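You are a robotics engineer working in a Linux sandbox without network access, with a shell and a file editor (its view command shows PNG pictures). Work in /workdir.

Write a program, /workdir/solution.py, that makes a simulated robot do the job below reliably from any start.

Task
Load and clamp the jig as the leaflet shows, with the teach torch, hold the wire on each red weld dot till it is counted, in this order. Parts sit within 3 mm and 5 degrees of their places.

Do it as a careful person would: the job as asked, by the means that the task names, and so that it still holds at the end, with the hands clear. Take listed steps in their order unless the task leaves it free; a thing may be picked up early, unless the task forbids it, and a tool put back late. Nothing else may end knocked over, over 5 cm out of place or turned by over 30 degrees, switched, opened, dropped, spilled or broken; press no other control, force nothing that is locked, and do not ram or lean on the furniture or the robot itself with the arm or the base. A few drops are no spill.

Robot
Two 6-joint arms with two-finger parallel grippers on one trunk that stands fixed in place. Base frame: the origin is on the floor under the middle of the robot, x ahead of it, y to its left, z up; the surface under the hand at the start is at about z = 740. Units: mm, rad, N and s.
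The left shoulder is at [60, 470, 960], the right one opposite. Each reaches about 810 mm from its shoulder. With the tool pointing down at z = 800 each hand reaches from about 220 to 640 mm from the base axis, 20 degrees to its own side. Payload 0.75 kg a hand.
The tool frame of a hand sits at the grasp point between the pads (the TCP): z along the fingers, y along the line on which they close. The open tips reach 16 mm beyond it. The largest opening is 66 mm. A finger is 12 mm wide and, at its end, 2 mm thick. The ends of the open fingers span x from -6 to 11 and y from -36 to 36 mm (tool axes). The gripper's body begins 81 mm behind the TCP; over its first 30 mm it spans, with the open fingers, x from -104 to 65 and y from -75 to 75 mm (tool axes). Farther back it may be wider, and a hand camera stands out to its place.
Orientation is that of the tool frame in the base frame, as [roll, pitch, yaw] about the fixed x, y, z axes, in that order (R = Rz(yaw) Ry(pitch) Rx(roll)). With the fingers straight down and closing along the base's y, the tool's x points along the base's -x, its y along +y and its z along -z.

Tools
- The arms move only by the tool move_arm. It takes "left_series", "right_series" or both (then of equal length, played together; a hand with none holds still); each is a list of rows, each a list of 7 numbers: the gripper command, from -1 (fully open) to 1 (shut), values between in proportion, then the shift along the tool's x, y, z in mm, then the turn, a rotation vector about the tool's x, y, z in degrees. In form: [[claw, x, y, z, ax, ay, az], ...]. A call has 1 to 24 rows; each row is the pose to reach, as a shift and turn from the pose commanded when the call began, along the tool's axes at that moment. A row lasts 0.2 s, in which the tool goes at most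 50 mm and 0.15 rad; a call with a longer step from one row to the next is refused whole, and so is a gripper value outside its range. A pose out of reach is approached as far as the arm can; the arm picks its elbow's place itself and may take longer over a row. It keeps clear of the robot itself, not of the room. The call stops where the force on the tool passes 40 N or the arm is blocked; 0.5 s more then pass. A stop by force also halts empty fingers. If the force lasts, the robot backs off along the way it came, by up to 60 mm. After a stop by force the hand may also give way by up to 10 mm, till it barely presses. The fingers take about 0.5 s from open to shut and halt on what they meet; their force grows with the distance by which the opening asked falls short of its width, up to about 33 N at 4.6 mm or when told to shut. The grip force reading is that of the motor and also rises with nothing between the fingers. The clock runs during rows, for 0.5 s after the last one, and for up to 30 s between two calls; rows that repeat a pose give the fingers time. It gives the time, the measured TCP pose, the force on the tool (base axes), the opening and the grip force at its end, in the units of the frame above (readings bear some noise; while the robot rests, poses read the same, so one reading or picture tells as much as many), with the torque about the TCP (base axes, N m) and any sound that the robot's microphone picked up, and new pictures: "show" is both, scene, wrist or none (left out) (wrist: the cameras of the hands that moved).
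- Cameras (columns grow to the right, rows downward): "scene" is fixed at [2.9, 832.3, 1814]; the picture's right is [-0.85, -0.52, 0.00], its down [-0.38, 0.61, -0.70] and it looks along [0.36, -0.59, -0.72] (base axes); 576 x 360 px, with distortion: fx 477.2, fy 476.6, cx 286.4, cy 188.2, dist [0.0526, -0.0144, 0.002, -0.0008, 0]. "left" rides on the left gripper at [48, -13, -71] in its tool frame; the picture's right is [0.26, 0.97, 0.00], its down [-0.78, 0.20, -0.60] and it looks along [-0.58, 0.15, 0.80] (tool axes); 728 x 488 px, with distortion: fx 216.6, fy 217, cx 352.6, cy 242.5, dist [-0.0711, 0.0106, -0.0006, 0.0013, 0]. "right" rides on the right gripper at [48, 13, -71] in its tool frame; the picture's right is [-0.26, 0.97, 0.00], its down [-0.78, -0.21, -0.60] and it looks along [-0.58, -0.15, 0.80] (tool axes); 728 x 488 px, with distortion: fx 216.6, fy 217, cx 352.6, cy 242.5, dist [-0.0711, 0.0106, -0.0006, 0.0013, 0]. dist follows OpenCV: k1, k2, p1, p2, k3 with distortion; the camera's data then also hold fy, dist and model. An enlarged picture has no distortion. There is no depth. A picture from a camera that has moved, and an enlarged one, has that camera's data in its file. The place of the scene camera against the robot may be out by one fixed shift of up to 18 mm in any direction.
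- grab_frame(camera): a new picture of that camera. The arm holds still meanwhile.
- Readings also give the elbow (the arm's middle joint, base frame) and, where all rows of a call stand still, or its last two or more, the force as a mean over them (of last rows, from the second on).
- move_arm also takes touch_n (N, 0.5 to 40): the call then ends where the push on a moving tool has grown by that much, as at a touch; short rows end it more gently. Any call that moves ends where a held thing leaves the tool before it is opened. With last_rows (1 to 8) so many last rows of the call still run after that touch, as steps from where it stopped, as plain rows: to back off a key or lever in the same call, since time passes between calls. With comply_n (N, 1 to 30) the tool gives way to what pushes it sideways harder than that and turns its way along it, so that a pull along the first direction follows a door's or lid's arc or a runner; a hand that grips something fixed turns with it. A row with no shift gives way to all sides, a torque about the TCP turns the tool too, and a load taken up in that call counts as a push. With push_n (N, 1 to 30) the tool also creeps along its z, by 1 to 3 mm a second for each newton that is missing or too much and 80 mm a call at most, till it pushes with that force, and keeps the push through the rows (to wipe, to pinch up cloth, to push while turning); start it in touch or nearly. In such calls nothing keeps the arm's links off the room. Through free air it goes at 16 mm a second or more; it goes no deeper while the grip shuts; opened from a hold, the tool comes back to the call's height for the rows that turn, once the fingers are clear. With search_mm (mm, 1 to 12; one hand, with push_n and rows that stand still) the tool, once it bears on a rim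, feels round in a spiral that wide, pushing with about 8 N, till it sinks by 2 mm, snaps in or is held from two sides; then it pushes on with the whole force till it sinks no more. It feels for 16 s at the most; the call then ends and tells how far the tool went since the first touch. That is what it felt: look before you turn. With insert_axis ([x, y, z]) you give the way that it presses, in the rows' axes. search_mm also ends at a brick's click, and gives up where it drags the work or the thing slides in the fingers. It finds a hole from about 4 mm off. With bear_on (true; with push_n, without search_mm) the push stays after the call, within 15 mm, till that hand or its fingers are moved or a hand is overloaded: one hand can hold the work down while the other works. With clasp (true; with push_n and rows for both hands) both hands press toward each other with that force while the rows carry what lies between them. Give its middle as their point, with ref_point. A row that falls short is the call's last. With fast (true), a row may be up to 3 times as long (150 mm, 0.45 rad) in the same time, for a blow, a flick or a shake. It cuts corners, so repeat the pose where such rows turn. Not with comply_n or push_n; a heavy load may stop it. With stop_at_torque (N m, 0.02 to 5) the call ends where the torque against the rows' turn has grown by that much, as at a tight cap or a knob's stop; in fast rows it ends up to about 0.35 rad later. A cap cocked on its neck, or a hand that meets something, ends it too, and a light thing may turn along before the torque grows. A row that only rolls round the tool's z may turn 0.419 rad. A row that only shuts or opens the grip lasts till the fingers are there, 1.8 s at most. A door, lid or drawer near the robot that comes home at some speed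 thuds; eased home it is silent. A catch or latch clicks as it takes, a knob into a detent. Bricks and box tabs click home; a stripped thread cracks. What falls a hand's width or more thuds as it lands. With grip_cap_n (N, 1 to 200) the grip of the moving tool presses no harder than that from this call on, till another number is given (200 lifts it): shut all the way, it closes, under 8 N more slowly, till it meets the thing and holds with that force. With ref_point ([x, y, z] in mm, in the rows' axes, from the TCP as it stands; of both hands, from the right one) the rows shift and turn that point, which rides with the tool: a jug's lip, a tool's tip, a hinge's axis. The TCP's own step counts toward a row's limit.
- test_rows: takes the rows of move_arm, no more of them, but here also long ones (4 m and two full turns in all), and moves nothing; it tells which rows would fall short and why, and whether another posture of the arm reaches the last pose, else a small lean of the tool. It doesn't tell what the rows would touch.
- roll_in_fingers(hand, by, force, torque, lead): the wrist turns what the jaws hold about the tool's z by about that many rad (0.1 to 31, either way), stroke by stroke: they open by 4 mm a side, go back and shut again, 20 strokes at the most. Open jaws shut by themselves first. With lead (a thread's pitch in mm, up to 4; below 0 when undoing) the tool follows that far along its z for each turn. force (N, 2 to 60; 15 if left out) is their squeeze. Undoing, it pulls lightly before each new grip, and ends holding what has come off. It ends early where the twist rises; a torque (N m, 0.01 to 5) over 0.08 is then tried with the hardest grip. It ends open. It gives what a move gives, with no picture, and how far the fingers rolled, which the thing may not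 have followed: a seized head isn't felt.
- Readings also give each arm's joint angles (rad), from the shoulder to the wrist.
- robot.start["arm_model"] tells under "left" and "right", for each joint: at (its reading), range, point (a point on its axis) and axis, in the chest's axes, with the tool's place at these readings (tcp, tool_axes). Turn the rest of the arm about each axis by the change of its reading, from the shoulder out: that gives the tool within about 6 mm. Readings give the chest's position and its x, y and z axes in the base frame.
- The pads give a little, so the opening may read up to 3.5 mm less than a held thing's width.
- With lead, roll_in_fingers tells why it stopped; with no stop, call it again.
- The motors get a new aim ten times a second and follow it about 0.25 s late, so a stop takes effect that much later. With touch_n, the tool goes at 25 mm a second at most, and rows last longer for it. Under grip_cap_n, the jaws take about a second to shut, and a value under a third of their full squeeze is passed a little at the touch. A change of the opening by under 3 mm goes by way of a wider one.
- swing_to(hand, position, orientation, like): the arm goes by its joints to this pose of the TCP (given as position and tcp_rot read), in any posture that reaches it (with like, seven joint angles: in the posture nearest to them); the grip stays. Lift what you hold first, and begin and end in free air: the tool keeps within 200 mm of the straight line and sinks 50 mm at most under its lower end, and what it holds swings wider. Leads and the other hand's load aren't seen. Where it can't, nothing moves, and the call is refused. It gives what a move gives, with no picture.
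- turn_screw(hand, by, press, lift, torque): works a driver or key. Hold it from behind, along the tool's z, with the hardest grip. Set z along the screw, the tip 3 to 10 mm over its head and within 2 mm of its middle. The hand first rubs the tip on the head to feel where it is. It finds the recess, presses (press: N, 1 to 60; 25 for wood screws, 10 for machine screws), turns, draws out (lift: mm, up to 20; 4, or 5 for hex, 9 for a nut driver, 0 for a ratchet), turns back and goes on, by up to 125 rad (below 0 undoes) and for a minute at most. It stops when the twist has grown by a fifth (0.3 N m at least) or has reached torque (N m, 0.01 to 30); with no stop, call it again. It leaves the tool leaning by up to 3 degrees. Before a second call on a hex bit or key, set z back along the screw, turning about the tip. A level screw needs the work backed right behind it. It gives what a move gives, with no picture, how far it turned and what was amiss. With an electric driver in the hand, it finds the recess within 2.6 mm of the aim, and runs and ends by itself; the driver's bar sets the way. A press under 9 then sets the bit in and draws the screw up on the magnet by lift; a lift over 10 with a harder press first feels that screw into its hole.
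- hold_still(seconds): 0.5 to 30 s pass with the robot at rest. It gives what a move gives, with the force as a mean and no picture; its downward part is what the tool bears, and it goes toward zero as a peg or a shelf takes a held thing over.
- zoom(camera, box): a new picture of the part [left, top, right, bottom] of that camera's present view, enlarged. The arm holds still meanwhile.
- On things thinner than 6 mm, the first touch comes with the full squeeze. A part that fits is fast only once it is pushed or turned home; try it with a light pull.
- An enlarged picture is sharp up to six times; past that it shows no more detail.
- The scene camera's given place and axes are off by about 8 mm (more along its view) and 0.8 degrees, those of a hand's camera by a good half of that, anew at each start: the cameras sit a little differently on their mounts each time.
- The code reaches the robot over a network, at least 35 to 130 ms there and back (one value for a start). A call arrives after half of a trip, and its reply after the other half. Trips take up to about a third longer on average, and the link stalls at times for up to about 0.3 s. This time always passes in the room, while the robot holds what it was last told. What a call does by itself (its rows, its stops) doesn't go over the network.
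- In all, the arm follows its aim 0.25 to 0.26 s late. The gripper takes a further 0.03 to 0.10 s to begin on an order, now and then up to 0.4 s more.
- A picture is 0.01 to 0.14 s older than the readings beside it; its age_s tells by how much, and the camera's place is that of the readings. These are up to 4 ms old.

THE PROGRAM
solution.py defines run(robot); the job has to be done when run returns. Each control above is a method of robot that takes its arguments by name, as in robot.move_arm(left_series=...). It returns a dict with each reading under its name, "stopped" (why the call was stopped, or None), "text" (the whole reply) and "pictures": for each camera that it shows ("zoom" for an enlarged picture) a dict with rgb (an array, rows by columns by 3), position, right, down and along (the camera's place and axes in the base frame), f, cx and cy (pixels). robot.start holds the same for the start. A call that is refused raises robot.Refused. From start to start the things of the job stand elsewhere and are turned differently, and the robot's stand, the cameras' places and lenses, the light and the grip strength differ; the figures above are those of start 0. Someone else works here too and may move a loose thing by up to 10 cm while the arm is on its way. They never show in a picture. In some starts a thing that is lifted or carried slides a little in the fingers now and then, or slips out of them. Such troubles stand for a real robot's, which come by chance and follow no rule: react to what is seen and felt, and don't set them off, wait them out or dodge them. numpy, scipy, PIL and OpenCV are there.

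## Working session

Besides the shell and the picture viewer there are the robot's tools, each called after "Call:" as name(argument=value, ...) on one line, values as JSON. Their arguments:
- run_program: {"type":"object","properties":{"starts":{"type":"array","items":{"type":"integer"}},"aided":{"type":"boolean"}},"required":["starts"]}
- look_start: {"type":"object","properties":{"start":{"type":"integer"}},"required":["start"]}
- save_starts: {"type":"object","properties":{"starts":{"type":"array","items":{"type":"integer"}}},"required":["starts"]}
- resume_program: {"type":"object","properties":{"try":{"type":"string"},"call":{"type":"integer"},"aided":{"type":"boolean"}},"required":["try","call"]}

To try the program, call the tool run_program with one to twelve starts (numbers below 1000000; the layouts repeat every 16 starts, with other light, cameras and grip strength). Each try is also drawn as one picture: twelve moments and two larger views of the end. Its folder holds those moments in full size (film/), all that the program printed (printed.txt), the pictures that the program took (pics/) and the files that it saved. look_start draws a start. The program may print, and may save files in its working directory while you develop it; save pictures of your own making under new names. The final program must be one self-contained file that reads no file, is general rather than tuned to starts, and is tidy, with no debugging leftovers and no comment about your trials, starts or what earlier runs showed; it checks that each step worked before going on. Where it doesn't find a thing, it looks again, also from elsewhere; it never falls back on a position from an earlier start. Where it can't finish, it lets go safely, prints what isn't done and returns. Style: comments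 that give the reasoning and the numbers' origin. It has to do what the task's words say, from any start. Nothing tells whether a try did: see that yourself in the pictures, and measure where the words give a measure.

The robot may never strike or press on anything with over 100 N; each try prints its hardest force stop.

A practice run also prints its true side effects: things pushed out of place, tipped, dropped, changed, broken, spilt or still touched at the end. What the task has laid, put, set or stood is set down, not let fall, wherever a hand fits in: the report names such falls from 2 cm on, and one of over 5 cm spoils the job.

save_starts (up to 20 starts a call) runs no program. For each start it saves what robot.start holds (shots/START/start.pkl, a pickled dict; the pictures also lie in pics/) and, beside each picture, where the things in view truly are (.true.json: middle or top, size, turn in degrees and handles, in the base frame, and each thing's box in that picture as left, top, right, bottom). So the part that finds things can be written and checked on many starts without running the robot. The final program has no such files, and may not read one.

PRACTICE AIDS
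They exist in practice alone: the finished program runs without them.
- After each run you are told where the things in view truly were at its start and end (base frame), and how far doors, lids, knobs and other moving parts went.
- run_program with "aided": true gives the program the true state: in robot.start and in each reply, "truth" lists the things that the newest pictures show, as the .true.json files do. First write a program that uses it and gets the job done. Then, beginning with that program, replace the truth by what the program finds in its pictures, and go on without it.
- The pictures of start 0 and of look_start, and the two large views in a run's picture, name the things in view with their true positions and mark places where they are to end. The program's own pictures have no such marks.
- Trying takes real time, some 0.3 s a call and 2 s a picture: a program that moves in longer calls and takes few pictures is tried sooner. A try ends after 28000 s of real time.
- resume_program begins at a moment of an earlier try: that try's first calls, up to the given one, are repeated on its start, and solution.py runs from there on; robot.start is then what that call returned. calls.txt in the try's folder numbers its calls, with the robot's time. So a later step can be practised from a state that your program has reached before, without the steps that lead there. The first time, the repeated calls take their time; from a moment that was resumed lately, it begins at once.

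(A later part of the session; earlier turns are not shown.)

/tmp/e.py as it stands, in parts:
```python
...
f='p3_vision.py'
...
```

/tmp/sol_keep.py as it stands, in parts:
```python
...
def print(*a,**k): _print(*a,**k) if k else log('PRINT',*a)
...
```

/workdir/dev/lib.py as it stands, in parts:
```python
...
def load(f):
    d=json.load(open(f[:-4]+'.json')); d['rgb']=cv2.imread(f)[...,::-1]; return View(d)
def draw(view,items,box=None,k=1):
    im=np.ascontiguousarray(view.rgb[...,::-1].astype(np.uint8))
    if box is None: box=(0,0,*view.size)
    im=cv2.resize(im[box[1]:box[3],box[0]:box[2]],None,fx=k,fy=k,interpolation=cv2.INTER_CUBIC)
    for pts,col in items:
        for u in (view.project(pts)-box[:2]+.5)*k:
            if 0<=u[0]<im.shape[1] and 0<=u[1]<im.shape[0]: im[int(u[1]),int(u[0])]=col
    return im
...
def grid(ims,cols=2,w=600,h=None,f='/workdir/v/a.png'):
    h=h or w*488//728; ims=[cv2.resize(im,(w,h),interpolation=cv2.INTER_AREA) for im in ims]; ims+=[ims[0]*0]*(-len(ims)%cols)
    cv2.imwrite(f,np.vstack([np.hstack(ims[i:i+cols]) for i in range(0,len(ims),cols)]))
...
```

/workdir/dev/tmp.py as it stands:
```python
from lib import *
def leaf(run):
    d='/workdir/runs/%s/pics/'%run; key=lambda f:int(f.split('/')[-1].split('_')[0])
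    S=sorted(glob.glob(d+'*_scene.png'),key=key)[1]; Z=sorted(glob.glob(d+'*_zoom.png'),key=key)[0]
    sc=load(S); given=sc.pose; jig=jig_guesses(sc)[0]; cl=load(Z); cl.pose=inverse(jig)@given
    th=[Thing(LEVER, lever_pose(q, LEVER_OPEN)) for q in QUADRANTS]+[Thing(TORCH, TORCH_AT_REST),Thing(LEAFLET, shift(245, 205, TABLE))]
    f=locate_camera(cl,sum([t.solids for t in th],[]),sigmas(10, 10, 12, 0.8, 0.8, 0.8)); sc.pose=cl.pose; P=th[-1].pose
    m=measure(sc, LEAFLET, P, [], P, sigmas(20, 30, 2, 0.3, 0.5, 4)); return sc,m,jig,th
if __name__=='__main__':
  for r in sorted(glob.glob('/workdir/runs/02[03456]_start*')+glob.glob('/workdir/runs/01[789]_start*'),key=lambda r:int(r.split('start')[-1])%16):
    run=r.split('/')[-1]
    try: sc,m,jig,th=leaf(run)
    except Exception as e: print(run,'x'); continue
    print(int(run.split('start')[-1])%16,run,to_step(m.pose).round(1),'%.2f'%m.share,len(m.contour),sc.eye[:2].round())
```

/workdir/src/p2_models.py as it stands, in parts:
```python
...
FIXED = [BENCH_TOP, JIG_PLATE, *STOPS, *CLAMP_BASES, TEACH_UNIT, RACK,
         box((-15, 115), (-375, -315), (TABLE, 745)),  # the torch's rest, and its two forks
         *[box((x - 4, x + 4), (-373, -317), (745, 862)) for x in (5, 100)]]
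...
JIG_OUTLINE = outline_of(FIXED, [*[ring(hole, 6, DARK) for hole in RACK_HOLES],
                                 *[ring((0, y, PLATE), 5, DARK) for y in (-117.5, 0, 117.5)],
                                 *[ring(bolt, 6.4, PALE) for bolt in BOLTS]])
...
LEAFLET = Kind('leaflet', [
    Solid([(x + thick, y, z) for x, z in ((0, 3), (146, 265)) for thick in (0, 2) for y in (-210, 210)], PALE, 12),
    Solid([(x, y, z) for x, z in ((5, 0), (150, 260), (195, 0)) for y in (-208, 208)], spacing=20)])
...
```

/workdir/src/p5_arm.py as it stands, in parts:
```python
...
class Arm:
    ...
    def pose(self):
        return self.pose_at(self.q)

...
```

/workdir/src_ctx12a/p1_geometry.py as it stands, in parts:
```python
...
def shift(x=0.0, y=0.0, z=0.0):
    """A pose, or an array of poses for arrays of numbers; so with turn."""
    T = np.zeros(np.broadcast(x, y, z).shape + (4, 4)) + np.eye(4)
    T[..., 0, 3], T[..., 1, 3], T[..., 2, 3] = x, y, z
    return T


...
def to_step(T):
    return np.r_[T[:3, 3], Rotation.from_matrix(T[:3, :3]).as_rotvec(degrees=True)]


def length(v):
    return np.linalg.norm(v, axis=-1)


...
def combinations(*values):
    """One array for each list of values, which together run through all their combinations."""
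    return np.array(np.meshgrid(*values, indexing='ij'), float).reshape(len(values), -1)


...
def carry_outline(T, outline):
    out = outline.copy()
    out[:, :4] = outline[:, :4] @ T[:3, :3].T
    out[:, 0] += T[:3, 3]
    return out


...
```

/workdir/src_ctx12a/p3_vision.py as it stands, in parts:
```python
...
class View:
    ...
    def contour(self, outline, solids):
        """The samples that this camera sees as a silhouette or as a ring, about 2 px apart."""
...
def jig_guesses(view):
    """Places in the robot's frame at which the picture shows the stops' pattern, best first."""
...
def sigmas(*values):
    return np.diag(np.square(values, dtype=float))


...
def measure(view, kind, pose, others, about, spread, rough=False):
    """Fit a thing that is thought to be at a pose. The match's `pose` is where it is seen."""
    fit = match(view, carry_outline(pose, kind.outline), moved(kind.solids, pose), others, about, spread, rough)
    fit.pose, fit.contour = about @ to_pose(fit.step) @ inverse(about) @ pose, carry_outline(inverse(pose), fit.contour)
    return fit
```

View /workdir/runs/027_start210/pics/308_left.png

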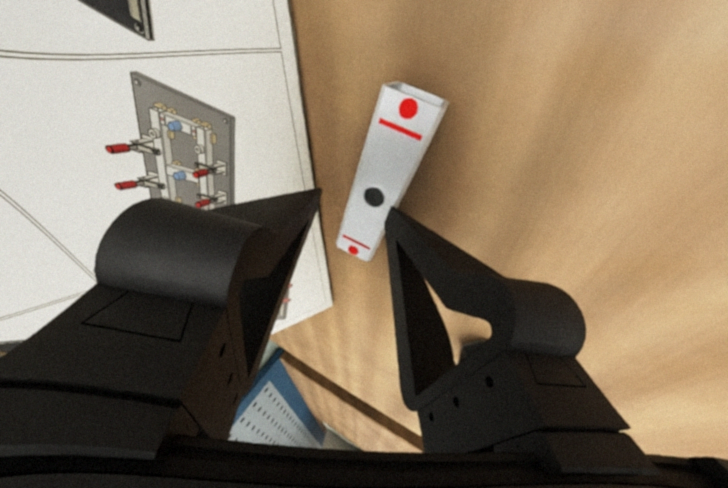

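```bash
cd /workdir/dev; export OMP_NUM_THREADS=1 OPENBLAS_NUM_THREADS=1; nproc; cat > leaf2.py <<'EOF'
from tmp import *
from multiprocessing import Pool
def one(r):
    run=r.split('/')[-1]
    try: sc,m,jig,th=leaf(run)
    except Exception as e: return run+' x'
    P=th[-1].pose; t=time.time()
    others=[*FIXED]+sum([t_.solids for t_ in th[:-1]],[])
    fits=[measure(sc,LEAFLET,p,[],p,sigmas(10,15,2,.3,.5,4)) for p in shift(*combinations((-25,0,25),(-60,-20,20,60)))@P]
    b=max(fits,key=lambda f:f.evidence)
    agree=sum(length(f.pose[:3,3]-b.pose[:3,3])<5 for f in fits)
    wrong=[f.share for f in fits if length(f.pose[:3,3]-b.pose[:3,3])>=8]
    return '%2d %s old %s %.2f new %s %.2f agree %d wrong %.2f t %.1f'%(int(run.split('start')[-1])%16,run,to_step(m.pose)[[0,1,5]].round(1),m.share,to_step(b.pose)[[0,1,5]].round(1),b.share,agree,max(wrong,default=-1),time.time()-t)
R=sorted(glob.glob('/workdir/runs/02[03456]_start*')+glob.glob('/workdir/runs/01[789]_start*'),key=lambda r:int(r.split('start')[-1])%16)
with Pool(4) as p:
    for l in p.imap(one,R): print(l,flush=True)
EOF
time python leaf2.py
```

```text
1
 0 023_start160 old [219.1 263.5   3.5] 0.68 new [221.2 262.5   3.3] 0.69 agree 4 wrong 0.42 t 0.7
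 0 026_start208 old [185.  166.4   0.5] -0.05 new [279.2 127.    1.5] 0.01 agree 1 wrong 0.01 t 0.7
 0 018_start128 old [220.5 278.1   0.4] 0.96 new [220.7 277.9   0.4] 0.96 agree 4 wrong 0.43 t 0.9
 1 024_start161 old [242.5 171.9   0.3] 0.95 new [243.4 173.6   0.3] 0.95 agree 10 wrong 0.38 t 0.2
 1 025_start209 old [241.6 168.8   0.2] 0.97 new [241.9 168.5   0.1] 0.97 agree 9 wrong 0.39 t 0.3
 1 019_start145 old [242.3 168.    0.2] 0.95 new [242.5 167.7   0.2] 0.95 agree 9 wrong 0.39 t 0.2
 1 018_start129 old [242.1 168.7   0.2] 0.95 new [242.2 168.6   0.2] 0.95 agree 8 wrong 0.42 t 0.6
 1 017_start113 old [243.2 172.2   0.3] 0.96 new [244.3 173.7   0.4] 0.96 agree 9 wrong 0.39 t 0.2
 2 026_start210 old [255.  198.4  -0.6] 0.97 new [255.2 198.3  -0.6] 0.97 agree 8 wrong 0.49 t 0.5
 2 020_start130 old [254.8 198.9  -0.5] 0.96 new [254.9 198.8  -0.5] 0.96 agree 9 wrong 0.47 t 0.7
 2 023_start130 old [254.8 198.9  -0.5] 0.96 new [255.  198.7  -0.5] 0.96 agree 9 wrong 0.46 t 0.6
 2 017_start114 old [256.6 202.   -0.5] 0.96 new [257.2 203.   -0.5] 0.97 agree 10 wrong 0.49 t 0.5
 3 023_start147 old [232.3 256.    1.2] 0.97 new [232.8 255.6   1.2] 0.97 agree 6 wrong 0.71 t 0.3
 3 019_start131 old [230.3 257.4   1.2] 0.96 new [230.3 257.4   1.2] 0.96 agree 6 wrong 0.42 t 0.6
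 3 017_start115 old [231.7 255.7   1.2] 0.97 new [231.8 255.5   1.2] 0.97 agree 6 wrong 0.70 t 0.4
 4 024_start164 old [273.7 238.2   1.6] 0.96 new [273.6 238.3   1.6] 0.96 agree 7 wrong 0.58 t 0.5
 4 025_start212 old [274.3 239.    1.7] 0.95 new [274.6 239.5   1.7] 0.95 agree 6 wrong 0.55 t 0.6
 4 018_start116 old [273.4 235.7   1.5] 0.96 new [273.8 235.3   1.5] 0.96 agree 5 wrong 0.55 t 0.4
 4 019_start132 old [273.1 234.6   1.7] 0.96 new [273.1 234.6   1.7] 0.96 agree 7 wrong 0.41 t 0.7
 5 023_start149 old [261.1 194.1   3.2] 0.97 new [261.2 194.1   3.2] 0.97 agree 10 wrong 0.55 t 0.3
 5 026_start213 old [261.4 193.7   3.3] 0.96 new [261.9 194.5   3.3] 0.96 agree 10 wrong 0.53 t 0.5
 5 018_start117 old [260.7 191.2   3. ] 0.96 new [260.4 191.5   3.1] 0.97 agree 9 wrong 0.51 t 0.8
 5 019_start133 old [260.3 190.5   3.1] 0.97 new [260.2 190.7   3.2] 0.97 agree 9 wrong 0.54 t 0.3
 5 017_start101 old [261.4 192.6   3.2] 0.96 new [261.9 193.2   3.2] 0.96 agree 9 wrong 0.55 t 0.3
 6 024_start166 old [223.6 173.6  -4. ] 0.95 new [223.6 173.7  -4. ] 0.95 agree 6 wrong 0.70 t 0.5
 6 020_start134 old [223.5 174.8  -4. ] 0.94 new [223.7 174.6  -4. ] 0.94 agree 6 wrong 0.42 t 0.3
 6 025_start214 old [223.8 173.9  -4.1] 0.94 new [223.8 174.2  -4.1] 0.94 agree 7 wrong 0.39 t 0.5
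 7 023_start151 old [233.4 252.9  10.1] 0.96 new [233.8 253.6  10.1] 0.96 agree 6 wrong 0.43 t 0.5
 8 025_start200 old [234.1 190.   -2.4] 0.97 new [234.4 189.8  -2.4] 0.96 agree 9 wrong 0.47 t 0.6
 8 019_start136 old [234.5 188.7  -2.3] 0.96 new [234.8 188.5  -2.3] 0.96 agree 8 wrong 0.69 t 0.6
 9 020_start137 old [227.  226.1   3.1] 0.94 new [228.2 227.9   3.2] 0.94 agree 8 wrong 0.63 t 0.2
 9 025_start201 old [226.4 224.5   3.2] 0.96 new [225.6 223.3   3.1] 0.96 agree 9 wrong 0.38 t 0.5
 9 024_start169 old [225.3 222.7   2.9] 0.96 new [226.  222.4   2.9] 0.96 agree 9 wrong 0.44 t 0.6
 9 017_start105 old [225.4 222.9   2.7] 0.96 new [226.  222.5   2.6] 0.96 agree 9 wrong 0.36 t 0.2
 9 018_start121 old [226.  223.9   3.1] 0.95 new [226.3 224.1   3.1] 0.95 agree 8 wrong 0.43 t 0.7
10 023_start154 old [253.9 143.3   2.6] 0.97 new [254.  143.3   2.6] 0.97 agree 6 wrong 0.44 t 0.2
10 026_start202 old [253.9 142.6   2.6] 0.95 new [254.  142.4   2.6] 0.95 agree 7 wrong 0.48 t 0.4
10 020_start138 old [254.4 142.6   2.6] 0.96 new [254.3 142.7   2.6] 0.96 agree 6 wrong 0.69 t 0.5
10 017_start106 old [254.4 142.9   2.6] 0.96 new [254.2 143.3   2.7] 0.96 agree 5 wrong 0.70 t 0.5
10 018_start122 old [254.1 142.7   2.7] 0.97 new [254.3 142.5   2.7] 0.97 agree 5 wrong 0.40 t 0.6
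11 020_start139 old [233.6 192.7  -0.4] 0.96 new [233.9 192.5  -0.4] 0.96 agree 9 wrong 0.45 t 0.6
11 025_start203 old [234.9 195.3  -0.4] 0.95 new [235.6 196.3  -0.3] 0.96 agree 10 wrong 0.41 t 0.3
11 024_start171 old [233.5 192.7  -0.5] 0.96 new [233.8 192.6  -0.5] 0.96 agree 9 wrong 0.41 t 0.5
12 024_start172 old [234.2 210.4  -3.3] 0.96 new [234.5 210.   -3.4] 0.96 agree 8 wrong 0.70 t 0.5
12 025_start204 old [234.2 208.8  -3.3] 0.95 new [234.8 207.3  -3.4] 0.95 agree 9 wrong 0.66 t 0.3
12 019_start140 old [233.5 208.9  -3.3] 0.95 new [233.6 208.7  -3.3] 0.95 agree 10 wrong 0.40 t 0.4
13 024_start173 old [268.7 147.6   1.7] 0.96 new [268.6 147.7   1.7] 0.96 agree 5 wrong 0.43 t 0.5
13 026_start205 old [269.2 147.    1.7] 0.95 new [268.5 148.3   1.7] 0.95 agree 7 wrong 0.55 t 0.4
13 019_start141 old [269.4 146.3   1.7] 0.96 new [269.5 146.1   1.7] 0.96 agree 5 wrong 0.55 t 0.4
14 026_start206 old [279.2 156.8   0.1] 0.96 new [279.2 156.8   0.1] 0.96 agree 5 wrong 0.51 t 0.6
14 020_start142 old [279.  157.1  -0. ] 0.96 new [278.9 157.1  -0. ] 0.96 agree 5 wrong 0.54 t 0.6
14 017_start110 old [279.4 158.3   0.1] 0.96 new [279.2 158.2   0.1] 0.96 agree 4 wrong 0.64 t 0.6
14 018_start126 old [279.3 156.8   0. ] 0.96 new [279.4 156.6   0. ] 0.96 agree 5 wrong 0.55 t 0.4
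15 026_start207 old [243.5 148.6   3. ] 0.96 new [244.5 150.    3. ] 0.96 agree 8 wrong 0.36 t 0.4
15 020_start143 old [242.2 146.7   2.8] 0.94 new [242.5 146.5   2.7] 0.94 agree 6 wrong 0.52 t 0.4
15 023_start143 old [242.2 146.6   2.7] 0.94 new [242.4 146.5   2.7] 0.94 agree 6 wrong 0.52 t 0.3
real	0m13.836s
user	0m25.343s
sys	0m1.025s
```

```bash
cd /workdir; cat src/p5_arm*; cat src/p6_plan*
```

```text
# ------------------------------------------------------------------ an arm

class Trouble(Exception):
    """A step that did not work, and what was seen or felt."""


# The links as robot.start['arm_model'] gives them: waist, shoulder, elbow, roll, pitch, roll.
SHOULDERS = {'left': shift(60, 470, 960), 'right': shift(60, -470, 960)}
LINKS = [(shift(), 'z'), (shift(), 'y'), (shift(59.55, 0, 300), 'y'),
         (shift(z=200), 'z'), (shift(z=100), 'y'), (shift(z=199.7), 'z')]
# Rough masses (kg) and their places on links 1 to 5: only the shape of the sag matters.
MASSES = [(0.8, (20, 0, 200)), (0.32, (0, 0, 105)), (0.41, (0, 0, 51)), (0.12, (0, 0, 50)),
          (0.6, (-15, 0, -105))]
# Within the joints' ranges. The shoulder takes no command beyond 66.5 degrees and sags a little more,
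# near a straight elbow friction reads as a crash, and near a straight wrist the two rolls spin.
LOWEST = np.array([-120, -60, 33, -150, 8, -171.0])
HIGHEST = np.array([120, 67, 150, 150, 122, 171.0])
# How far each joint rests from its command after moving backward (first row) and forward.
FRICTION = np.array([[0.12, 2.4, 0.6, 0.1, 0.1, 0.0], [-0.1, 0.25, 0.1, -0.1, -0.1, -0.2]])
# The plate under the arms, in the robot's frame, with the margin that test_rows asks of a hand.
STAND = box((-250, 178), (-700, 700), (780, 838), spacing=200)
FULL_SQUEEZE = 200  # N: as a cap on the grip, this lifts it
# What may be wrong in the readings, as standard deviations: the shoulder's pose, the joints' zeros,
# their sag per N m, their gain per radian, the tool's pose, and a rest that holds only nearby.
ERRORS = np.array([[15, 15, 6, 0.4, 0.4, 0.1], [1, 1.2, 1.2, 2, 1.5, 3.5], [0.01, 0.2, 0.3, 1, 0.8, 2],
                   [0.2, 0.8, 0.4, 0.3, 0.3, 0.1], [1, 1, 1, 0.3, 0.3, 0.3],
                   [0.5, 0.5, 0.5, 0.12, 0.12, 0.1]])


def link_poses(q):
    turns = [link @ turn(axis, q[..., k]) for k, (link, axis) in enumerate(LINKS)]
    return list(itertools.accumulate(turns, np.matmul))


def joint_angles(T):
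    """The inverse of link_poses, elbow up. Out of reach, the arm points toward the pose."""
    wrist = T[..., :3, 3] - 199.7 * T[..., :3, 2]
    upper, crank = np.hypot(59.55, 300), np.degrees(np.arctan2(59.55, 300))
    bend = np.arccos(np.clip((length(wrist) ** 2 - upper ** 2 - 300 ** 2) / (600 * upper), -1,
                             np.cos(np.radians(LOWEST[2] - 7 - crank))))
    waist, elbow = heading(wrist), np.degrees(bend) + crank
    shoulder = tilt(unit(wrist)) - crank - np.degrees(np.arctan2(np.sin(bend), upper / 300 + np.cos(bend)))
    rest = turn('y', -shoulder - elbow) @ turn('z', -waist) @ T
    return np.stack([waist, shoulder, elbow, heading(rest[..., 2]), tilt(rest[..., 2]),
                     heading(rest[..., 2, :2] * (-1, 1))], -1)


def within_range(q):
    return ((q >= LOWEST) & (q <= HIGHEST)).all(-1)


def subdivide(corners, pace=1.0):
    """Joint angles, one set a row, along straight legs: about 30 mm or 7 degrees a row."""
    path = []
    for a, b in zip(corners, corners[1:]):
        n = int(np.max(abs(b - a) / (3.5, 3, 4, 7, 6, 7)) / pace) + 1
        path += [a + (b - a) * k / n for k in range(1, n + 1)]
    return path


def in_hops(corners):
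    """The same way in small hops, so that shoulder and elbow always turn alike, and turn back together."""
    both, hops = np.array([0, 1, 1, 0, 0, 0]), corners[:1]
    for end in subdivide(corners, 2):
        top = np.where(both, np.minimum(hops[-1], end) - 1.5, (hops[-1] + end) / 2)
        hops += [hops[-1] - 0.1 * both, top, top + 0.1 * both, end]
    return hops


class Arm:
    """One arm, moved by its joints in the jig's frame and calibrated by a Kalman filter."""

    def __init__(self, robot, name):
        self.robot, self.name = robot, name
        self.shoulder = SHOULDERS[name]  # in the jig's frame, once the jig is found
        self.errors, self.spread = np.zeros(ERRORS.size), sigmas(*ERRORS.ravel())
        self.held, self.grip = None, None  # the thing in the hand, and the tool's pose in its frame
        self.unreached = []  # the poses that the hand has failed to get to
        self.read(robot.start)
        self.opening = min(self.gap, 66)
        self.aim, self.goal = self.q, self.q  # the command, and where it was to bring the joints
        self.lag = FRICTION.copy()
        self.mount = self.find_mount(View(robot.start['pictures'][name]))

    def take_command(self):
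        """Rows count from the commanded pose, which no reading gives: so command a known one."""
        self.aim = self.goal = self.q
        try:
            self.read(self.robot.swing_to(hand=self.name, position=self.reply[self.name + '_position'],
                                          orientation=self.reply[self.name + '_tcp_rot'],
                                          like=self.reply[self.name + '_joint angles']))
        except self.robot.Refused:
            self.aim = self.q - FRICTION.mean(0)
        self.lag = FRICTION.copy()

    def read(self, reply):
        self.reply, self.gap = reply, reply[self.name + '_opening']
        self.reading = shift(*reply[self.name + '_position'])
        self.reading[:3, :3] = Rotation.from_euler('xyz', reply[self.name + '_tcp_rot']).as_matrix()
        # The pose reads finer than the joints do.
        self.q = joint_angles(inverse(SHOULDERS[self.name]) @ self.reading)

    def find_mount(self, view):
        """The camera's pose on the tool, from where the fingers show in its picture."""
        view.pose = inverse(self.reading) @ view.pose
        fingers = finger_pair(FINGER_END, self.gap)
        outline = outline_of(fingers)
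        fit = match(view, outline[outline[:, 0, 2] > -20], fingers, [], view.pose,
                    sigmas(3.5, 3.5, 5, 0.5, 0.5, 0.5))
        return view.pose @ inverse(to_pose(fit.step))

    def joint_errors(self, q, errors):
        _, zero, sag, gain, _, _ = errors.reshape(6, 6)
        links, torques, moment, weight = link_poses(q), np.zeros(q.shape), 0, 0
        for k in range(5, 0, -1):
            mass, place = MASSES[k - 1]
            moment, weight = moment + mass * links[k][..., :3, :] @ (*place, 1), weight + mass
            lever = moment - weight * links[k][..., :3, 3]
            axis = links[k][..., :3, 'xyz'.index(LINKS[k][1])]
            torques[..., k] = (np.cross(lever, (0, 0, -0.00981)) * axis).sum(-1)
        return zero + sag * torques + gain * np.radians(q - (0, 25, 75, 0, 60, 0))

    def pose_at(self, q, errors=None):
        errors = self.errors if errors is None else errors
        tool = link_poses(q + self.joint_errors(q, errors))[-1]
        return self.shoulder @ to_pose(errors[:6]) @ tool @ to_pose(errors[24:30] + errors[30:])

    def joints_for(self, pose):
        errors = self.errors
        q = joint_angles(inverse(self.shoulder @ to_pose(errors[:6])) @ pose
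                         @ inverse(to_pose(errors[24:30] + errors[30:])))
        return q - self.joint_errors(q - errors[6:12], errors)

    @property
    def pose(self):
        return self.pose_at(self.q)

    @property
    def stand(self):
        """The robot keeps a hand off its stand by the readings, so their error near it shifts it."""
        reading = shift(250, 0, 825) @ turn('y', 180)
        truly = self.pose_at(joint_angles(inverse(SHOULDERS[self.name]) @ reading))
        return STAND.moved(shift(*(truly - reading)[:2, 3]))

    def place_camera(self, view):
        view.pose = self.pose @ self.mount
        view.hand = moved(finger_pair(FINGER, self.gap) + HAND_BODY[:1], self.pose)

    def calibrate(self, view, others):
        """Give a hand picture its true pose, and learn the arm's errors from it."""
        self.place_camera(view)
        hiding = others + (moved(self.held.kind.solids, self.load_pose) if self.held else [])
        expected = inverse(view.pose)

        def linearised(errors):
            steps = np.array([to_step(expected @ self.pose_at(self.q, errors + nudge) @ self.mount)
                              for nudge in np.eye(len(errors) + 1, len(errors)) * 0.01])
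            return steps[-1], (steps[:-1] - steps[-1]).T * 100

        _, slope = linearised(self.errors)
        fit = locate_camera(view, hiding, slope @ self.spread @ slope.T + sigmas(1, 1, 1, 0.2, 0.2, 0.2))
        if fit:
            # Neighbouring edge samples err alike, so a picture is trusted to 0.2 mm at best.
            noise = inverse(fit.information + sigmas(*[0.02] * 6)) * 3 + sigmas(0.2, 0.2, 0.2, 0.04, 0.04, 0.04)
            errors = self.errors
            for _ in range(3):
                step, slope = linearised(errors)
                gain = self.spread @ slope.T @ inverse(slope @ self.spread @ slope.T + noise)
                errors = self.errors + gain @ (fit.step - step + slope @ (errors - self.errors))
            self.errors, self.spread = errors, self.spread - gain @ slope @ self.spread
            self.spread = (self.spread + self.spread.T) / 2
        self.place_camera(view)
        return fit

    def forget_nearby(self, travel):
        """The error that holds only nearby fades over some 25 degrees of joint travel."""
        kept = np.r_[np.ones(30), np.full(6, np.exp(-travel / 25))]
        self.errors = self.errors * kept
        self.spread = self.spread * np.outer(kept, kept) + np.diag((1 - kept ** 2) * ERRORS.ravel() ** 2)

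    def send(self, aims, **options):
        """Command these joint angles, a row each. False if the robot stopped short."""
        aims = list(aims)
        while aims:
            start, steps = inverse(link_poses(self.aim)[-1]), [np.zeros(6)]
            # A rotation vector turns over at 180 degrees, so a call ends well before that.
            while aims and len(steps) <= 24 and length(steps[-1][3:]) < 120:
                step = to_step(start @ link_poses(aims[0])[-1])
                if (length((step - steps[-1]).reshape(2, 3)) < (48, 8.3)).all():
                    steps.append(step)
                    self.aim = aims.pop(0)
                else:
                    aims.insert(0, (self.aim + aims[0]) / 2)
            before, rows = self.q, np.insert(steps[1:], 0, 1 - self.opening / 33, axis=1).tolist()
            self.read(self.robot.move_arm(**{self.name + '_series': rows}, **({} if aims else options)))
            self.forget_nearby(length(self.q - before))
            stopped = self.reply['stopped'] or ''
            if stopped:
                self.aim = self.goal = self.q  # after a stop the command is the measured pose
            if self.held and ('left the tool' in stopped or self.gap < 4):
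                raise Trouble('the %s slipped out of the fingers' % self.let_go().kind.name)
            if stopped:
                return False
        return True

    def follow(self, path, free=True):
        """Bring the joints along a path, each commanded as far beyond it as friction holds it back.

        `free` says that nothing is in touch, so that any lag is the joints' own and can be learnt.
        """
        aims, aim, way = [], self.aim, np.full(6, -1)
        for q in path:
            moving = abs(q - self.goal) > 0.04
            way = np.where(moving, q > self.goal, way)
            aim = np.where(moving, q - self.lag[way, range(6)], aim)
            self.goal = np.where(moving, q, self.goal)
            aims.append(np.clip(aim, LOWEST - (3, 3, 7, 3, 4, 3), HIGHEST + (3, -0.5, 3, 3, 3, 3)))
        if not self.send(aims + aims[-1:]):
            return False
        for k in np.flatnonzero((way >= 0) & free):
            lag = self.lag[way[k], k] + 0.7 * (self.q[k] - self.goal[k])
            self.lag[way[k], k] = np.clip(lag, FRICTION[way[k], k] - 1.8, FRICTION[way[k], k] + 1.8)
        return True

    def line(self, start, end, pace):
        """Joint angles along a straight move of the tool, `pace` mm a row."""
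        step = to_step(inverse(start) @ end)
        n = int(max(length(step[:3]), 3 * length(step[3:])) / pace) + 1
        return list(self.joints_for(np.array([start @ to_pose(step * k / n) for k in range(1, n + 1)])))

    def slide(self, pose, pace=8.0, free=True):
        self.goal = self.q
        return self.follow(self.line(self.pose, pose, pace), free)

    def miss(self, pose, points=(FINGER_TIPS,)):
        """How far these points of the tool are from where a pose has them, in plan and upward."""
        misses = carry(self.pose, points) - carry(pose, points)
        return np.array([length(misses[:, :2]).max(), max(misses[:, 2], key=abs)])

    def reach(self, pose, tolerances, points=(FINGER_TIPS,)):
        """Move straight to a pose, and nudge the joints till the miss is within these tolerances.

        The joints stick and slip by a millimetre or two, so it is a matter of trying again.
        """
        def misses(wrist):
            return carry(self.pose_at(np.r_[self.q[:3], wrist]), points) - carry(pose, points)

        self.slide(pose)
        for tries in range(8):
            if (abs(self.miss(pose, points)) < np.multiply(tolerances, 1 + tries / 7)).all():
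                return
            target, self.goal = self.joints_for(pose), self.q
            # The wrist sticks least, so it makes up for what the other joints lack, if that is little.
            wrist = least_squares(lambda wrist: np.r_[misses(wrist)[:, :2].ravel(), (wrist - target[3:]) / 3], target[3:]).x
            if abs(wrist - target[3:]).max() < 1.3 and abs(misses(wrist)[:, 2]).max() < 0.8 * tolerances[1]:
                target = np.r_[self.q[:3], wrist]
            off = abs(target - self.q) > (0.06, 0.15, 0.15, 0.1, 0.08, 0.2)
            self.follow(subdivide([self.q, np.where(off, target, self.q)], 0.3))
        if (abs(self.miss(pose, points)) > np.add(tolerances, 3)).any():
            self.unreached.append(pose)
            raise Trouble('the %s hand does not get to where it is sent' % self.name)

    def open(self, opening, squeeze=FULL_SQUEEZE):
        """Set the fingers and wait till they are there, or have halted on something."""
        self.opening = float(np.clip(opening, 0, 66))
        for _ in range(4):
            before = self.gap
            self.send([self.aim] * (3 if squeeze == FULL_SQUEEZE else 7), grip_cap_n=squeeze)
            if abs(self.gap - self.opening) < 1.5 or abs(self.gap - before) < 0.5:
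                return

    @property
    def solids(self):
        """The hand and what it holds, in the tool's frame."""
        return hand_solids(self.opening) + (moved(self.held.kind.solids, inverse(self.grip)) if self.held else [])

    @property
    def load_pose(self):
        return self.pose @ inverse(self.grip)

    def take(self, thing, pose):
        """Take a thing that was at this pose to be in the hand, whose fingers have centred it."""
        grip, thing.troubles = inverse(pose) @ self.pose, 0
        axis = np.eye(3)[2 if thing.kind in PEGS else 0]
        self.held, self.grip = thing, grip @ shift(y=carry(inverse(grip), carry(grip, FINGER_TIPS) * axis)[1])

    def let_go(self):
        """Take the held thing to be no longer in the hand."""
        thing, self.held = self.held, None
        thing.put(levelled(thing.kind, self.load_pose))
        return thing


# ------------------------------------------------------------------ planning

def hold(along, height, lean, deep=0.0, skew=0.0):
    """The tool's pose, leaning about y and skewed about itself, its tips `deep` beyond (along, 0, height)."""
    return shift(along, 0, height) @ turn('y', 180 + lean) @ turn('z', skew) @ shift(z=deep) @ shift(*-FINGER_TIPS)


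def holds_of(kind):
    """The ways to hold a kind of part: the tool's poses in its frame, its widths there, their costs."""
    leans = np.array([0, 10, 20, 28, 35, 42, 48, 55])
    if kind in BARS:
        offsets = range(-75, 76, 15) if kind is RAIL else (-25, -10, 0, 10, 25)
        roll, along, lean = combinations((0, 90, 180, 270), offsets, np.union1d(leans, -leans))
        return turn('x', roll) @ hold(along, -3, lean), np.full(len(lean), 25), (along / 25) ** 2
    # By the head from any side; by the stem where a fallen peg's head is hemmed in.
    head, stem = kind.solids
    ways = [(max(7, head.high[2] / 2), lean, 2 * head.high[0], 0) for lean in (*leans, 65, 80, 95, 110)]
    ways += [(head.high[2] - 3.5, lean, 2 * head.high[0], 3) for lean in leans[3:]]  # for more reach
    ways += [(height, lean, 2 * stem.high[0], 2) for height in (-13, stem.low[2] + 7) for lean in (80, 95, 110, 130)]
    height, lean, width, cost = np.r_[ways, np.array(ways[1:]) * (1, -1, 1, 1)].T
    return hold(0, height, lean, 3.5), width, cost


def makeshift_holds(arms, kind, pose, obstacles):
    """The six best of the shallow and skewed holds on a peg at this pose: by its head, or end to end."""
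    height, lean, skew = combinations((kind.high[2] / 2, kind.high[2] - 3.5), range(-130, 131, 5), range(-30, 31, 15))
    spin, slope, askew, flip = combinations((0, 4, 8), (90, 98), (-15, 0, 15), (-90, 90))
    holds = np.r_[hold(0, height, lean, 1.2, skew),
                  turn('z', spin) @ hold(0, (kind.low[2] + kind.high[2]) / 2, slope, 0, askew + flip)]
    widths = np.r_[20 * np.cos(np.radians(skew)) + 12 * np.sin(np.radians(abs(skew))),
                   kind.high[2] - kind.low[2] + abs(askew) / 8]
    awkward = np.r_[3 + abs(skew) / 10 + 3 * (height > kind.high[2] / 2), 6 + abs(askew) / 5]
    tools = pose @ kind.spins @ holds[:, None]
    costs = np.min([reach_cost(arm, tools) for arm in arms], 0) + awkward[:, None]
    for h, s in np.argwhere(np.isfinite(costs)):
        costs[h, s] += crowding(tools[h, s], widths[h] + 8, obstacles)
    best = np.argsort(costs.min(1))[:6]
    return holds[best], widths[best], awkward[best]


def strain(q):
    """What a posture costs: nothing in mid-range, much near the limits, where moves get rough."""
    margins = np.minimum(q - LOWEST, HIGHEST - q)
    cost = 7 * (np.maximum(1 - margins / (20, 8, 25, 30, 28, 15), 0) ** 2).sum(-1)
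    return np.where((margins > (1, 0.4, 1, 3, 2, 3)).all(-1), cost, np.inf)


def reach_cost(arm, tools, lift=60):
    """What it costs an arm to grip or let go at these poses, and to lift straight up from them.

    The fingers have to close about level, and the less they lean the better.
    """
    lean = tilt(-tools[..., :3, 2])
    costs = np.where((abs(tools[..., 2, 1]) < 0.6) & (lean < 58),
                     (lean / 42) ** 2 + 10 * tools[..., 2, 1] ** 2, np.inf)
    fit = np.isfinite(costs)
    low, high = arm.joints_for(tools[fit]), arm.joints_for(shift(z=lift) @ tools[fit])
    costs[fit] += np.maximum(strain(low), strain(high)) + (abs(high - low).max(-1) / 25) ** 4
    # Whatever has kept the hand from a pose is likely to do so within 80 mm and 12 degrees of it.
    for pose in arm.unreached:
        costs[fit] += 10 * np.exp(-(((tools[fit] - pose) / (0.3, 0.3, 0.3, 80)) ** 2).sum((-2, -1)))
    return costs


def hand_gap(pose, opening, obstacles):
    """The hand's room at a pose. Its body is modelled more roughly than its fingers."""
    return clearance(moved(finger_pair(FINGER, opening), pose), obstacles,
                     clearance(moved(HAND_BODY, pose), obstacles) - 3)


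def crowding(pose, opening, obstacles):
    """What the things around cost the hand, which comes and goes straight from above."""
    gap = hand_gap(pose, opening, obstacles)
    return 12 / (gap + 1.5) - 12 / 18.5 if gap > 0.5 else np.inf


def free_spots(kind, rests, obstacles):
    """Poses in which a part can be left on the bench, and a cost for each one's lack of room."""
    obstacles = [solid for solid in obstacles if solid is not BENCH_TOP]
    # Only the strip in front of the jig is in easy reach of both hands, so it is searched more finely.
    places = shift(*np.c_[combinations(range(-195, -140, 15), range(-255, 256, 15)),
                          combinations(range(-165, 200, 36), range(-300, 460, 36))], TABLE)
    spots, gaps = [], []
    for rest in rests:
        yaws = range(0, 360, 30) if rest is not kind.rests[0] else range(0, 180, 30) if kind in BARS else [0]
        frames, corners = (places[:, None] @ turn('z', yaws)).reshape(-1, 4, 4), carry(rest, kind.corners)
        column = box(*zip(corners.min(0)[:2], corners.max(0)[:2]), (2, 140), spacing=12)
        edge = BENCH_TOP.low[0] + (12 if kind in PEGS else 4)  # a peg may roll
        spots += list(frames @ rest)
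        gaps += [clearance([there], obstacles, min(25, there.low[0] - edge)) for there in map(column.moved, frames)]
    spots, gaps = np.array(spots), np.array(gaps)
    return spots[gaps > 8], 30 / gaps[gaps > 8]


def ways_out(part, obstacles):
    """The shortest drag in each direction after which a part can go up: it may lie under a clamp's handle."""
    def gap(offset):
        return clearance(moved(part.bulk, shift(*offset)), [solid for solid in obstacles if solid is not BENCH_TOP], 4)

    def headroom(drag):
        return min(gap(drag + (0, 0, z)) for z in (12, 30, 50))

    drags, lying = [], min(2, gap((0, 0, 3)))
    for way in circle(8) if headroom(np.zeros(3)) < -1 else []:
        passed = itertools.takewhile(lambda drag: gap(drag + (0, 0, 3)) > lying - 0.5, np.outer(range(5, 95, 5), way))
        drags += itertools.islice((drag for drag in passed if headroom(drag) > 3), 1)
    return shift(*np.transpose(drags or [np.zeros(3)]))


class Move:
    """One carry: the arm, its grip on the part, and the part's poses before and after."""

    def __init__(self, part, arm, grip, width, source, target, in_jig, cost):
        self.part, self.arm, self.grip, self.width = part, arm, grip, width
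        self.source, self.target, self.in_jig, self.cost = source, target, in_jig, cost


def plan_move(arms, part, slots, obstacles):
    """The next carry on a part's way to the first of these slots, or None if there is no way.

    With no slots, the way ends anywhere on the bench. A bar that no hand reaches squarely is
    gripped as if it lay rolled a little, for so it will once the fingers have shut.
    """
    def easy(plan):
        tool = plan.source @ plan.grip
        return plan.arm.held or reach_cost(plan.arm, tool[None]) + crowding(tool, plan.width + 8, obstacles) < 7

    kind, holds, plans = part.kind, holds_of(part.kind), []
    sunk = max(0, TABLE - min(solid.low[2] for solid in part.solids))
    for roll in (0, 10, -10, 18, -18, 26, -26) if kind in BARS else [0]:
        pose = shift(z=sunk + abs(roll) / 8) @ part.pose @ turn('x', roll)
        plans += plans_from(pose, *holds, arms, part, slots, obstacles)
        if any(map(easy, plans)):
            break
    else:
        if kind in PEGS:
            holds = map(np.concatenate, zip(holds, makeshift_holds(arms, kind, pose, obstacles)))
            plans += plans_from(pose, *holds, arms, part, slots, obstacles)
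    return min(plans, key=lambda plan: plan.cost, default=None)


def plans_from(pose, holds, widths, awkward, arms, part, slots, obstacles):
    """The first carries of the best ways with one carry, two, and so on till one way is cheap.

    A way may lead over free spots or the other slots, where the part changes hands or grips. Costs
    are first those of reach alone; those of crowding, which take long to find, are added for the
    best way until that has them all.
    """
    kind = part.kind
    holder = [a for a, arm in enumerate(arms) if arm.held is part]
    for a in holder:
        holds, widths, awkward = np.r_[[arms[a].grip], holds], np.r_[arms[a].gap + 1, widths], np.r_[0, awkward]
    # A peg is let go just over its seat, so that the fingertips stay off the frame.
    poses = np.array([pose] + [shift(z=3 * (kind in PEGS)) @ slot for slot in slots])

    def reach_costs(poses):
        return np.array([[reach_cost(arm, pose @ kind.spins @ holds[:, None]) + awkward[:, None] / 2
                          for arm in arms] for pose in poses], np.float32)

    def cheapest(carries, tolls, goals):
        least = costs.min(-1)
        while True:
            to_go, choices = np.where(goals, tolls, np.inf), []
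            for _ in range(carries):
                onward = least + to_go[:, None, None]
                totals = (least + onward.min(0)).reshape(len(poses), -1)
                choices.insert(0, (totals, onward.argmin(0)))
                to_go = totals.min(1) + tolls
            if np.isinf(totals[0].min()):
                return None
            at, grasps = 0, []
            for options, ends in choices:
                way = np.unravel_index(options[at].argmin(), ends.shape)
                grasps += [(end, *way, costs[end][way].argmin()) for end in (at, ends[way])]
                at = ends[way]
            if known.issuperset(grasps):
                (_, a, h, s), (at, _, _, t) = grasps[:2]
                return Move(part, arms[a], holds[h], widths[h], pose @ kind.spins[s],
                            poses[at] @ kind.spins[t], at <= len(slots), totals[0].min())
            at, a, h, s = grasp = min(set(grasps) - known)
            opening = widths[h] + (5 if 0 < at <= len(slots) else 8)
            costs[grasp] += crowding(poses[at] @ kind.spins[s] @ holds[h], opening, obstacles)
            least[at, a, h] = costs[at, a, h].min()
            known.add(grasp)

    costs, known, plans = reach_costs(poses), set(), []
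    costs[0] = np.maximum(costs[0], reach_costs(ways_out(part, obstacles) @ pose).min(0))
    for a in holder:
        costs[0], costs[0, a, 0, 0], known = np.inf, 0, {(0, a, 0, 0)}
    tolls = np.r_[np.inf, np.where(np.arange(len(slots)), 7, 0)]
    if slots:
        plans.append(cheapest(1, tolls, np.arange(len(poses)) == 1))
    # A fallen peg may be laid down another way round; a rolled bar is righted by standing it on end.
    # A pin is too slender to be stood on its tip.
    fallen = (pose @ kind.spins)[:, 2, 2].max() < 0.85
    rests = [kind.rests[k] for k in ([1] if kind is PIN else [0] if not fallen else [0, 1] if kind is BUSH else [0, 4])]
    for carries in (2, 3, 4) if slots else (1, 2, 3):
        if np.isinf(costs[0]).all() or any(plan and plan.cost < 12 * carries - 17 for plan in plans):
            break
        if len(poses) == 1 + len(slots):
            spots, cramped = free_spots(kind, rests, obstacles)
            poses, costs = np.r_[poses, spots], np.r_[costs, reach_costs(spots)]
            tolls = np.r_[tolls, 5 + cramped + length(spots[:, :3, 3] - part.place) / 400]  # 5 a carry
        away = (length(poses[:, :3, 3] - part.place) > 60) & ((poses[:, 2, 2] > 0.9) | (kind in PEGS))
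        plans.append(cheapest(carries, tolls, np.arange(len(poses)) == 1 if slots else away))
    return list(filter(None, plans))


def plan_drag(arms, part, obstacles):
    """The arm, and its first and last pose, to roll or drag a part sideways under its shut fingertips."""
    k = 2 if part.kind in PEGS else 0
    homeward = min(((arm.shoulder[:3, 3] - part.place) * (1, 1, 0) for arm in arms), key=length)
    across = unit(homeward if abs(part.pose[2, k]) > 0.9 else np.cross(part.pose[:3, k], (0, 0, 1)))
    axis = part.place + np.outer(np.linspace(part.kind.low[k], part.kind.high[k], 8)[1:-1], part.pose[:3, k])
    crests = [column[np.min([solid.distance(column) for solid in part.solids], 0) < 0.5][-1]
              for column in axis[:, None] + np.outer(range(20), (0, 0, 1))]
    aside, lean, roll = combinations((-15, 0, 15), np.r_[0:31:10, 36:52:3], (-30, 0, 30, 150, 180, 210))
    for way in sorted((across, -across), key=lambda way: -clearance(
            moved(part.solids, shift(*25 * way + (0, 0, 30))), obstacles, 30)):
        strokes = []
        nearing = [arm for arm in arms if way @ unit(part.place - arm.shoulder[:3, 3]) < 0.2]
        for arm, crest in itertools.product(nearing, crests):
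            tools = shift(*crest) @ turn('z', heading(crest - arm.shoulder[:3, 3]) + aside) @ hold(0, 0, -lean, 0, roll)
            tools = shift(z=5 * np.sin(np.radians(lean)) - 4) @ tools  # the tips' lower corner 4 mm deep
            tools = np.stack([shift(*-4 * way) @ tools, shift(*30 * way) @ tools], 1)
            costs = reach_cost(arm, tools, 30).mean(1)
            for i in np.argsort(costs)[:min(40, np.isfinite(costs).sum())]:
                gap = min(hand_gap(tool, 0, obstacles) for tool in tools[i])
                strokes += [(costs[i] - 2 * min(gap, 5), arm, *tools[i])] * int(gap > -1.5)
        if strokes:
            return min(strokes, key=lambda stroke: stroke[0])[1:]
    raise Trouble('no hand can get at a %s' % part.kind.name)
```

```bash
cd /workdir/dev; export OMP_NUM_THREADS=1 OPENBLAS_NUM_THREADS=1; ls ../runs/026_start208/pics | head -12; head -14 ../runs/026_start208/calls.txt | cut -c1-200; cat > leaf3.py <<'EOF'
from tmp import *
ims=[]
for run in ('026_start208','023_start160','018_start128'):
    sc,m,jig,th=leaf(run)
    print(run,jig[:3,3],sc.eye,m.share,len(m.contour), [j[:2,3] for j in jig_guesses(load(sorted(glob.glob('/workdir/runs/%s/pics/*_scene.png'%run))[1]))])
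    ims.append(draw(sc,[(carry_outline(m.pose,m.contour)[:,0],(255,0,255)),(sc.contour(JIG_OUTLINE,FIXED)[:,0],(0,255,0))],k=1.5))
grid(ims,2,864,540)
EOF
python leaf3.py
```

```text
000_left.json
000_left.png
000_right.json
000_right.png
000_scene.json
000_scene.png
008_scene.json
008_scene.png
009_zoom.json
009_zoom.png
010_zoom.json
010_zoom.png
1 0.9 s swing_to
2 1.7 s swing_to
3 7.0 s move_arm
4 8.6 s move_arm
5 14.0 s move_arm
6 14.1 s grab_frame
7 14.2 s zoom
8 14.7 s zoom
9 15.2 s zoom
10 20.9 s move_arm
11 21.6 s move_arm
12 27.0 s move_arm
13 27.8 s move_arm
14 27.9 s grab_frame
026_start208 [638. 130.   0.] [-1143.    862.2  1930.1] -0.05452906055509859 122 [array([638., 130.]), array([268., -96.]), array([484., -44.])]
023_start160 [432.  -6.   0.] [-902.  1012.1 1947.7] 0.6833094292249698 121 [array([432.,  -6.]), array([544., -32.]), array([544., 190.])]
018_start128 [466. -22.   0.] [-212.01  711.55 1567.39] 0.9578653835668797 122 [array([466., -22.]), array([ 466., -288.]), array([468.,  94.])]
```

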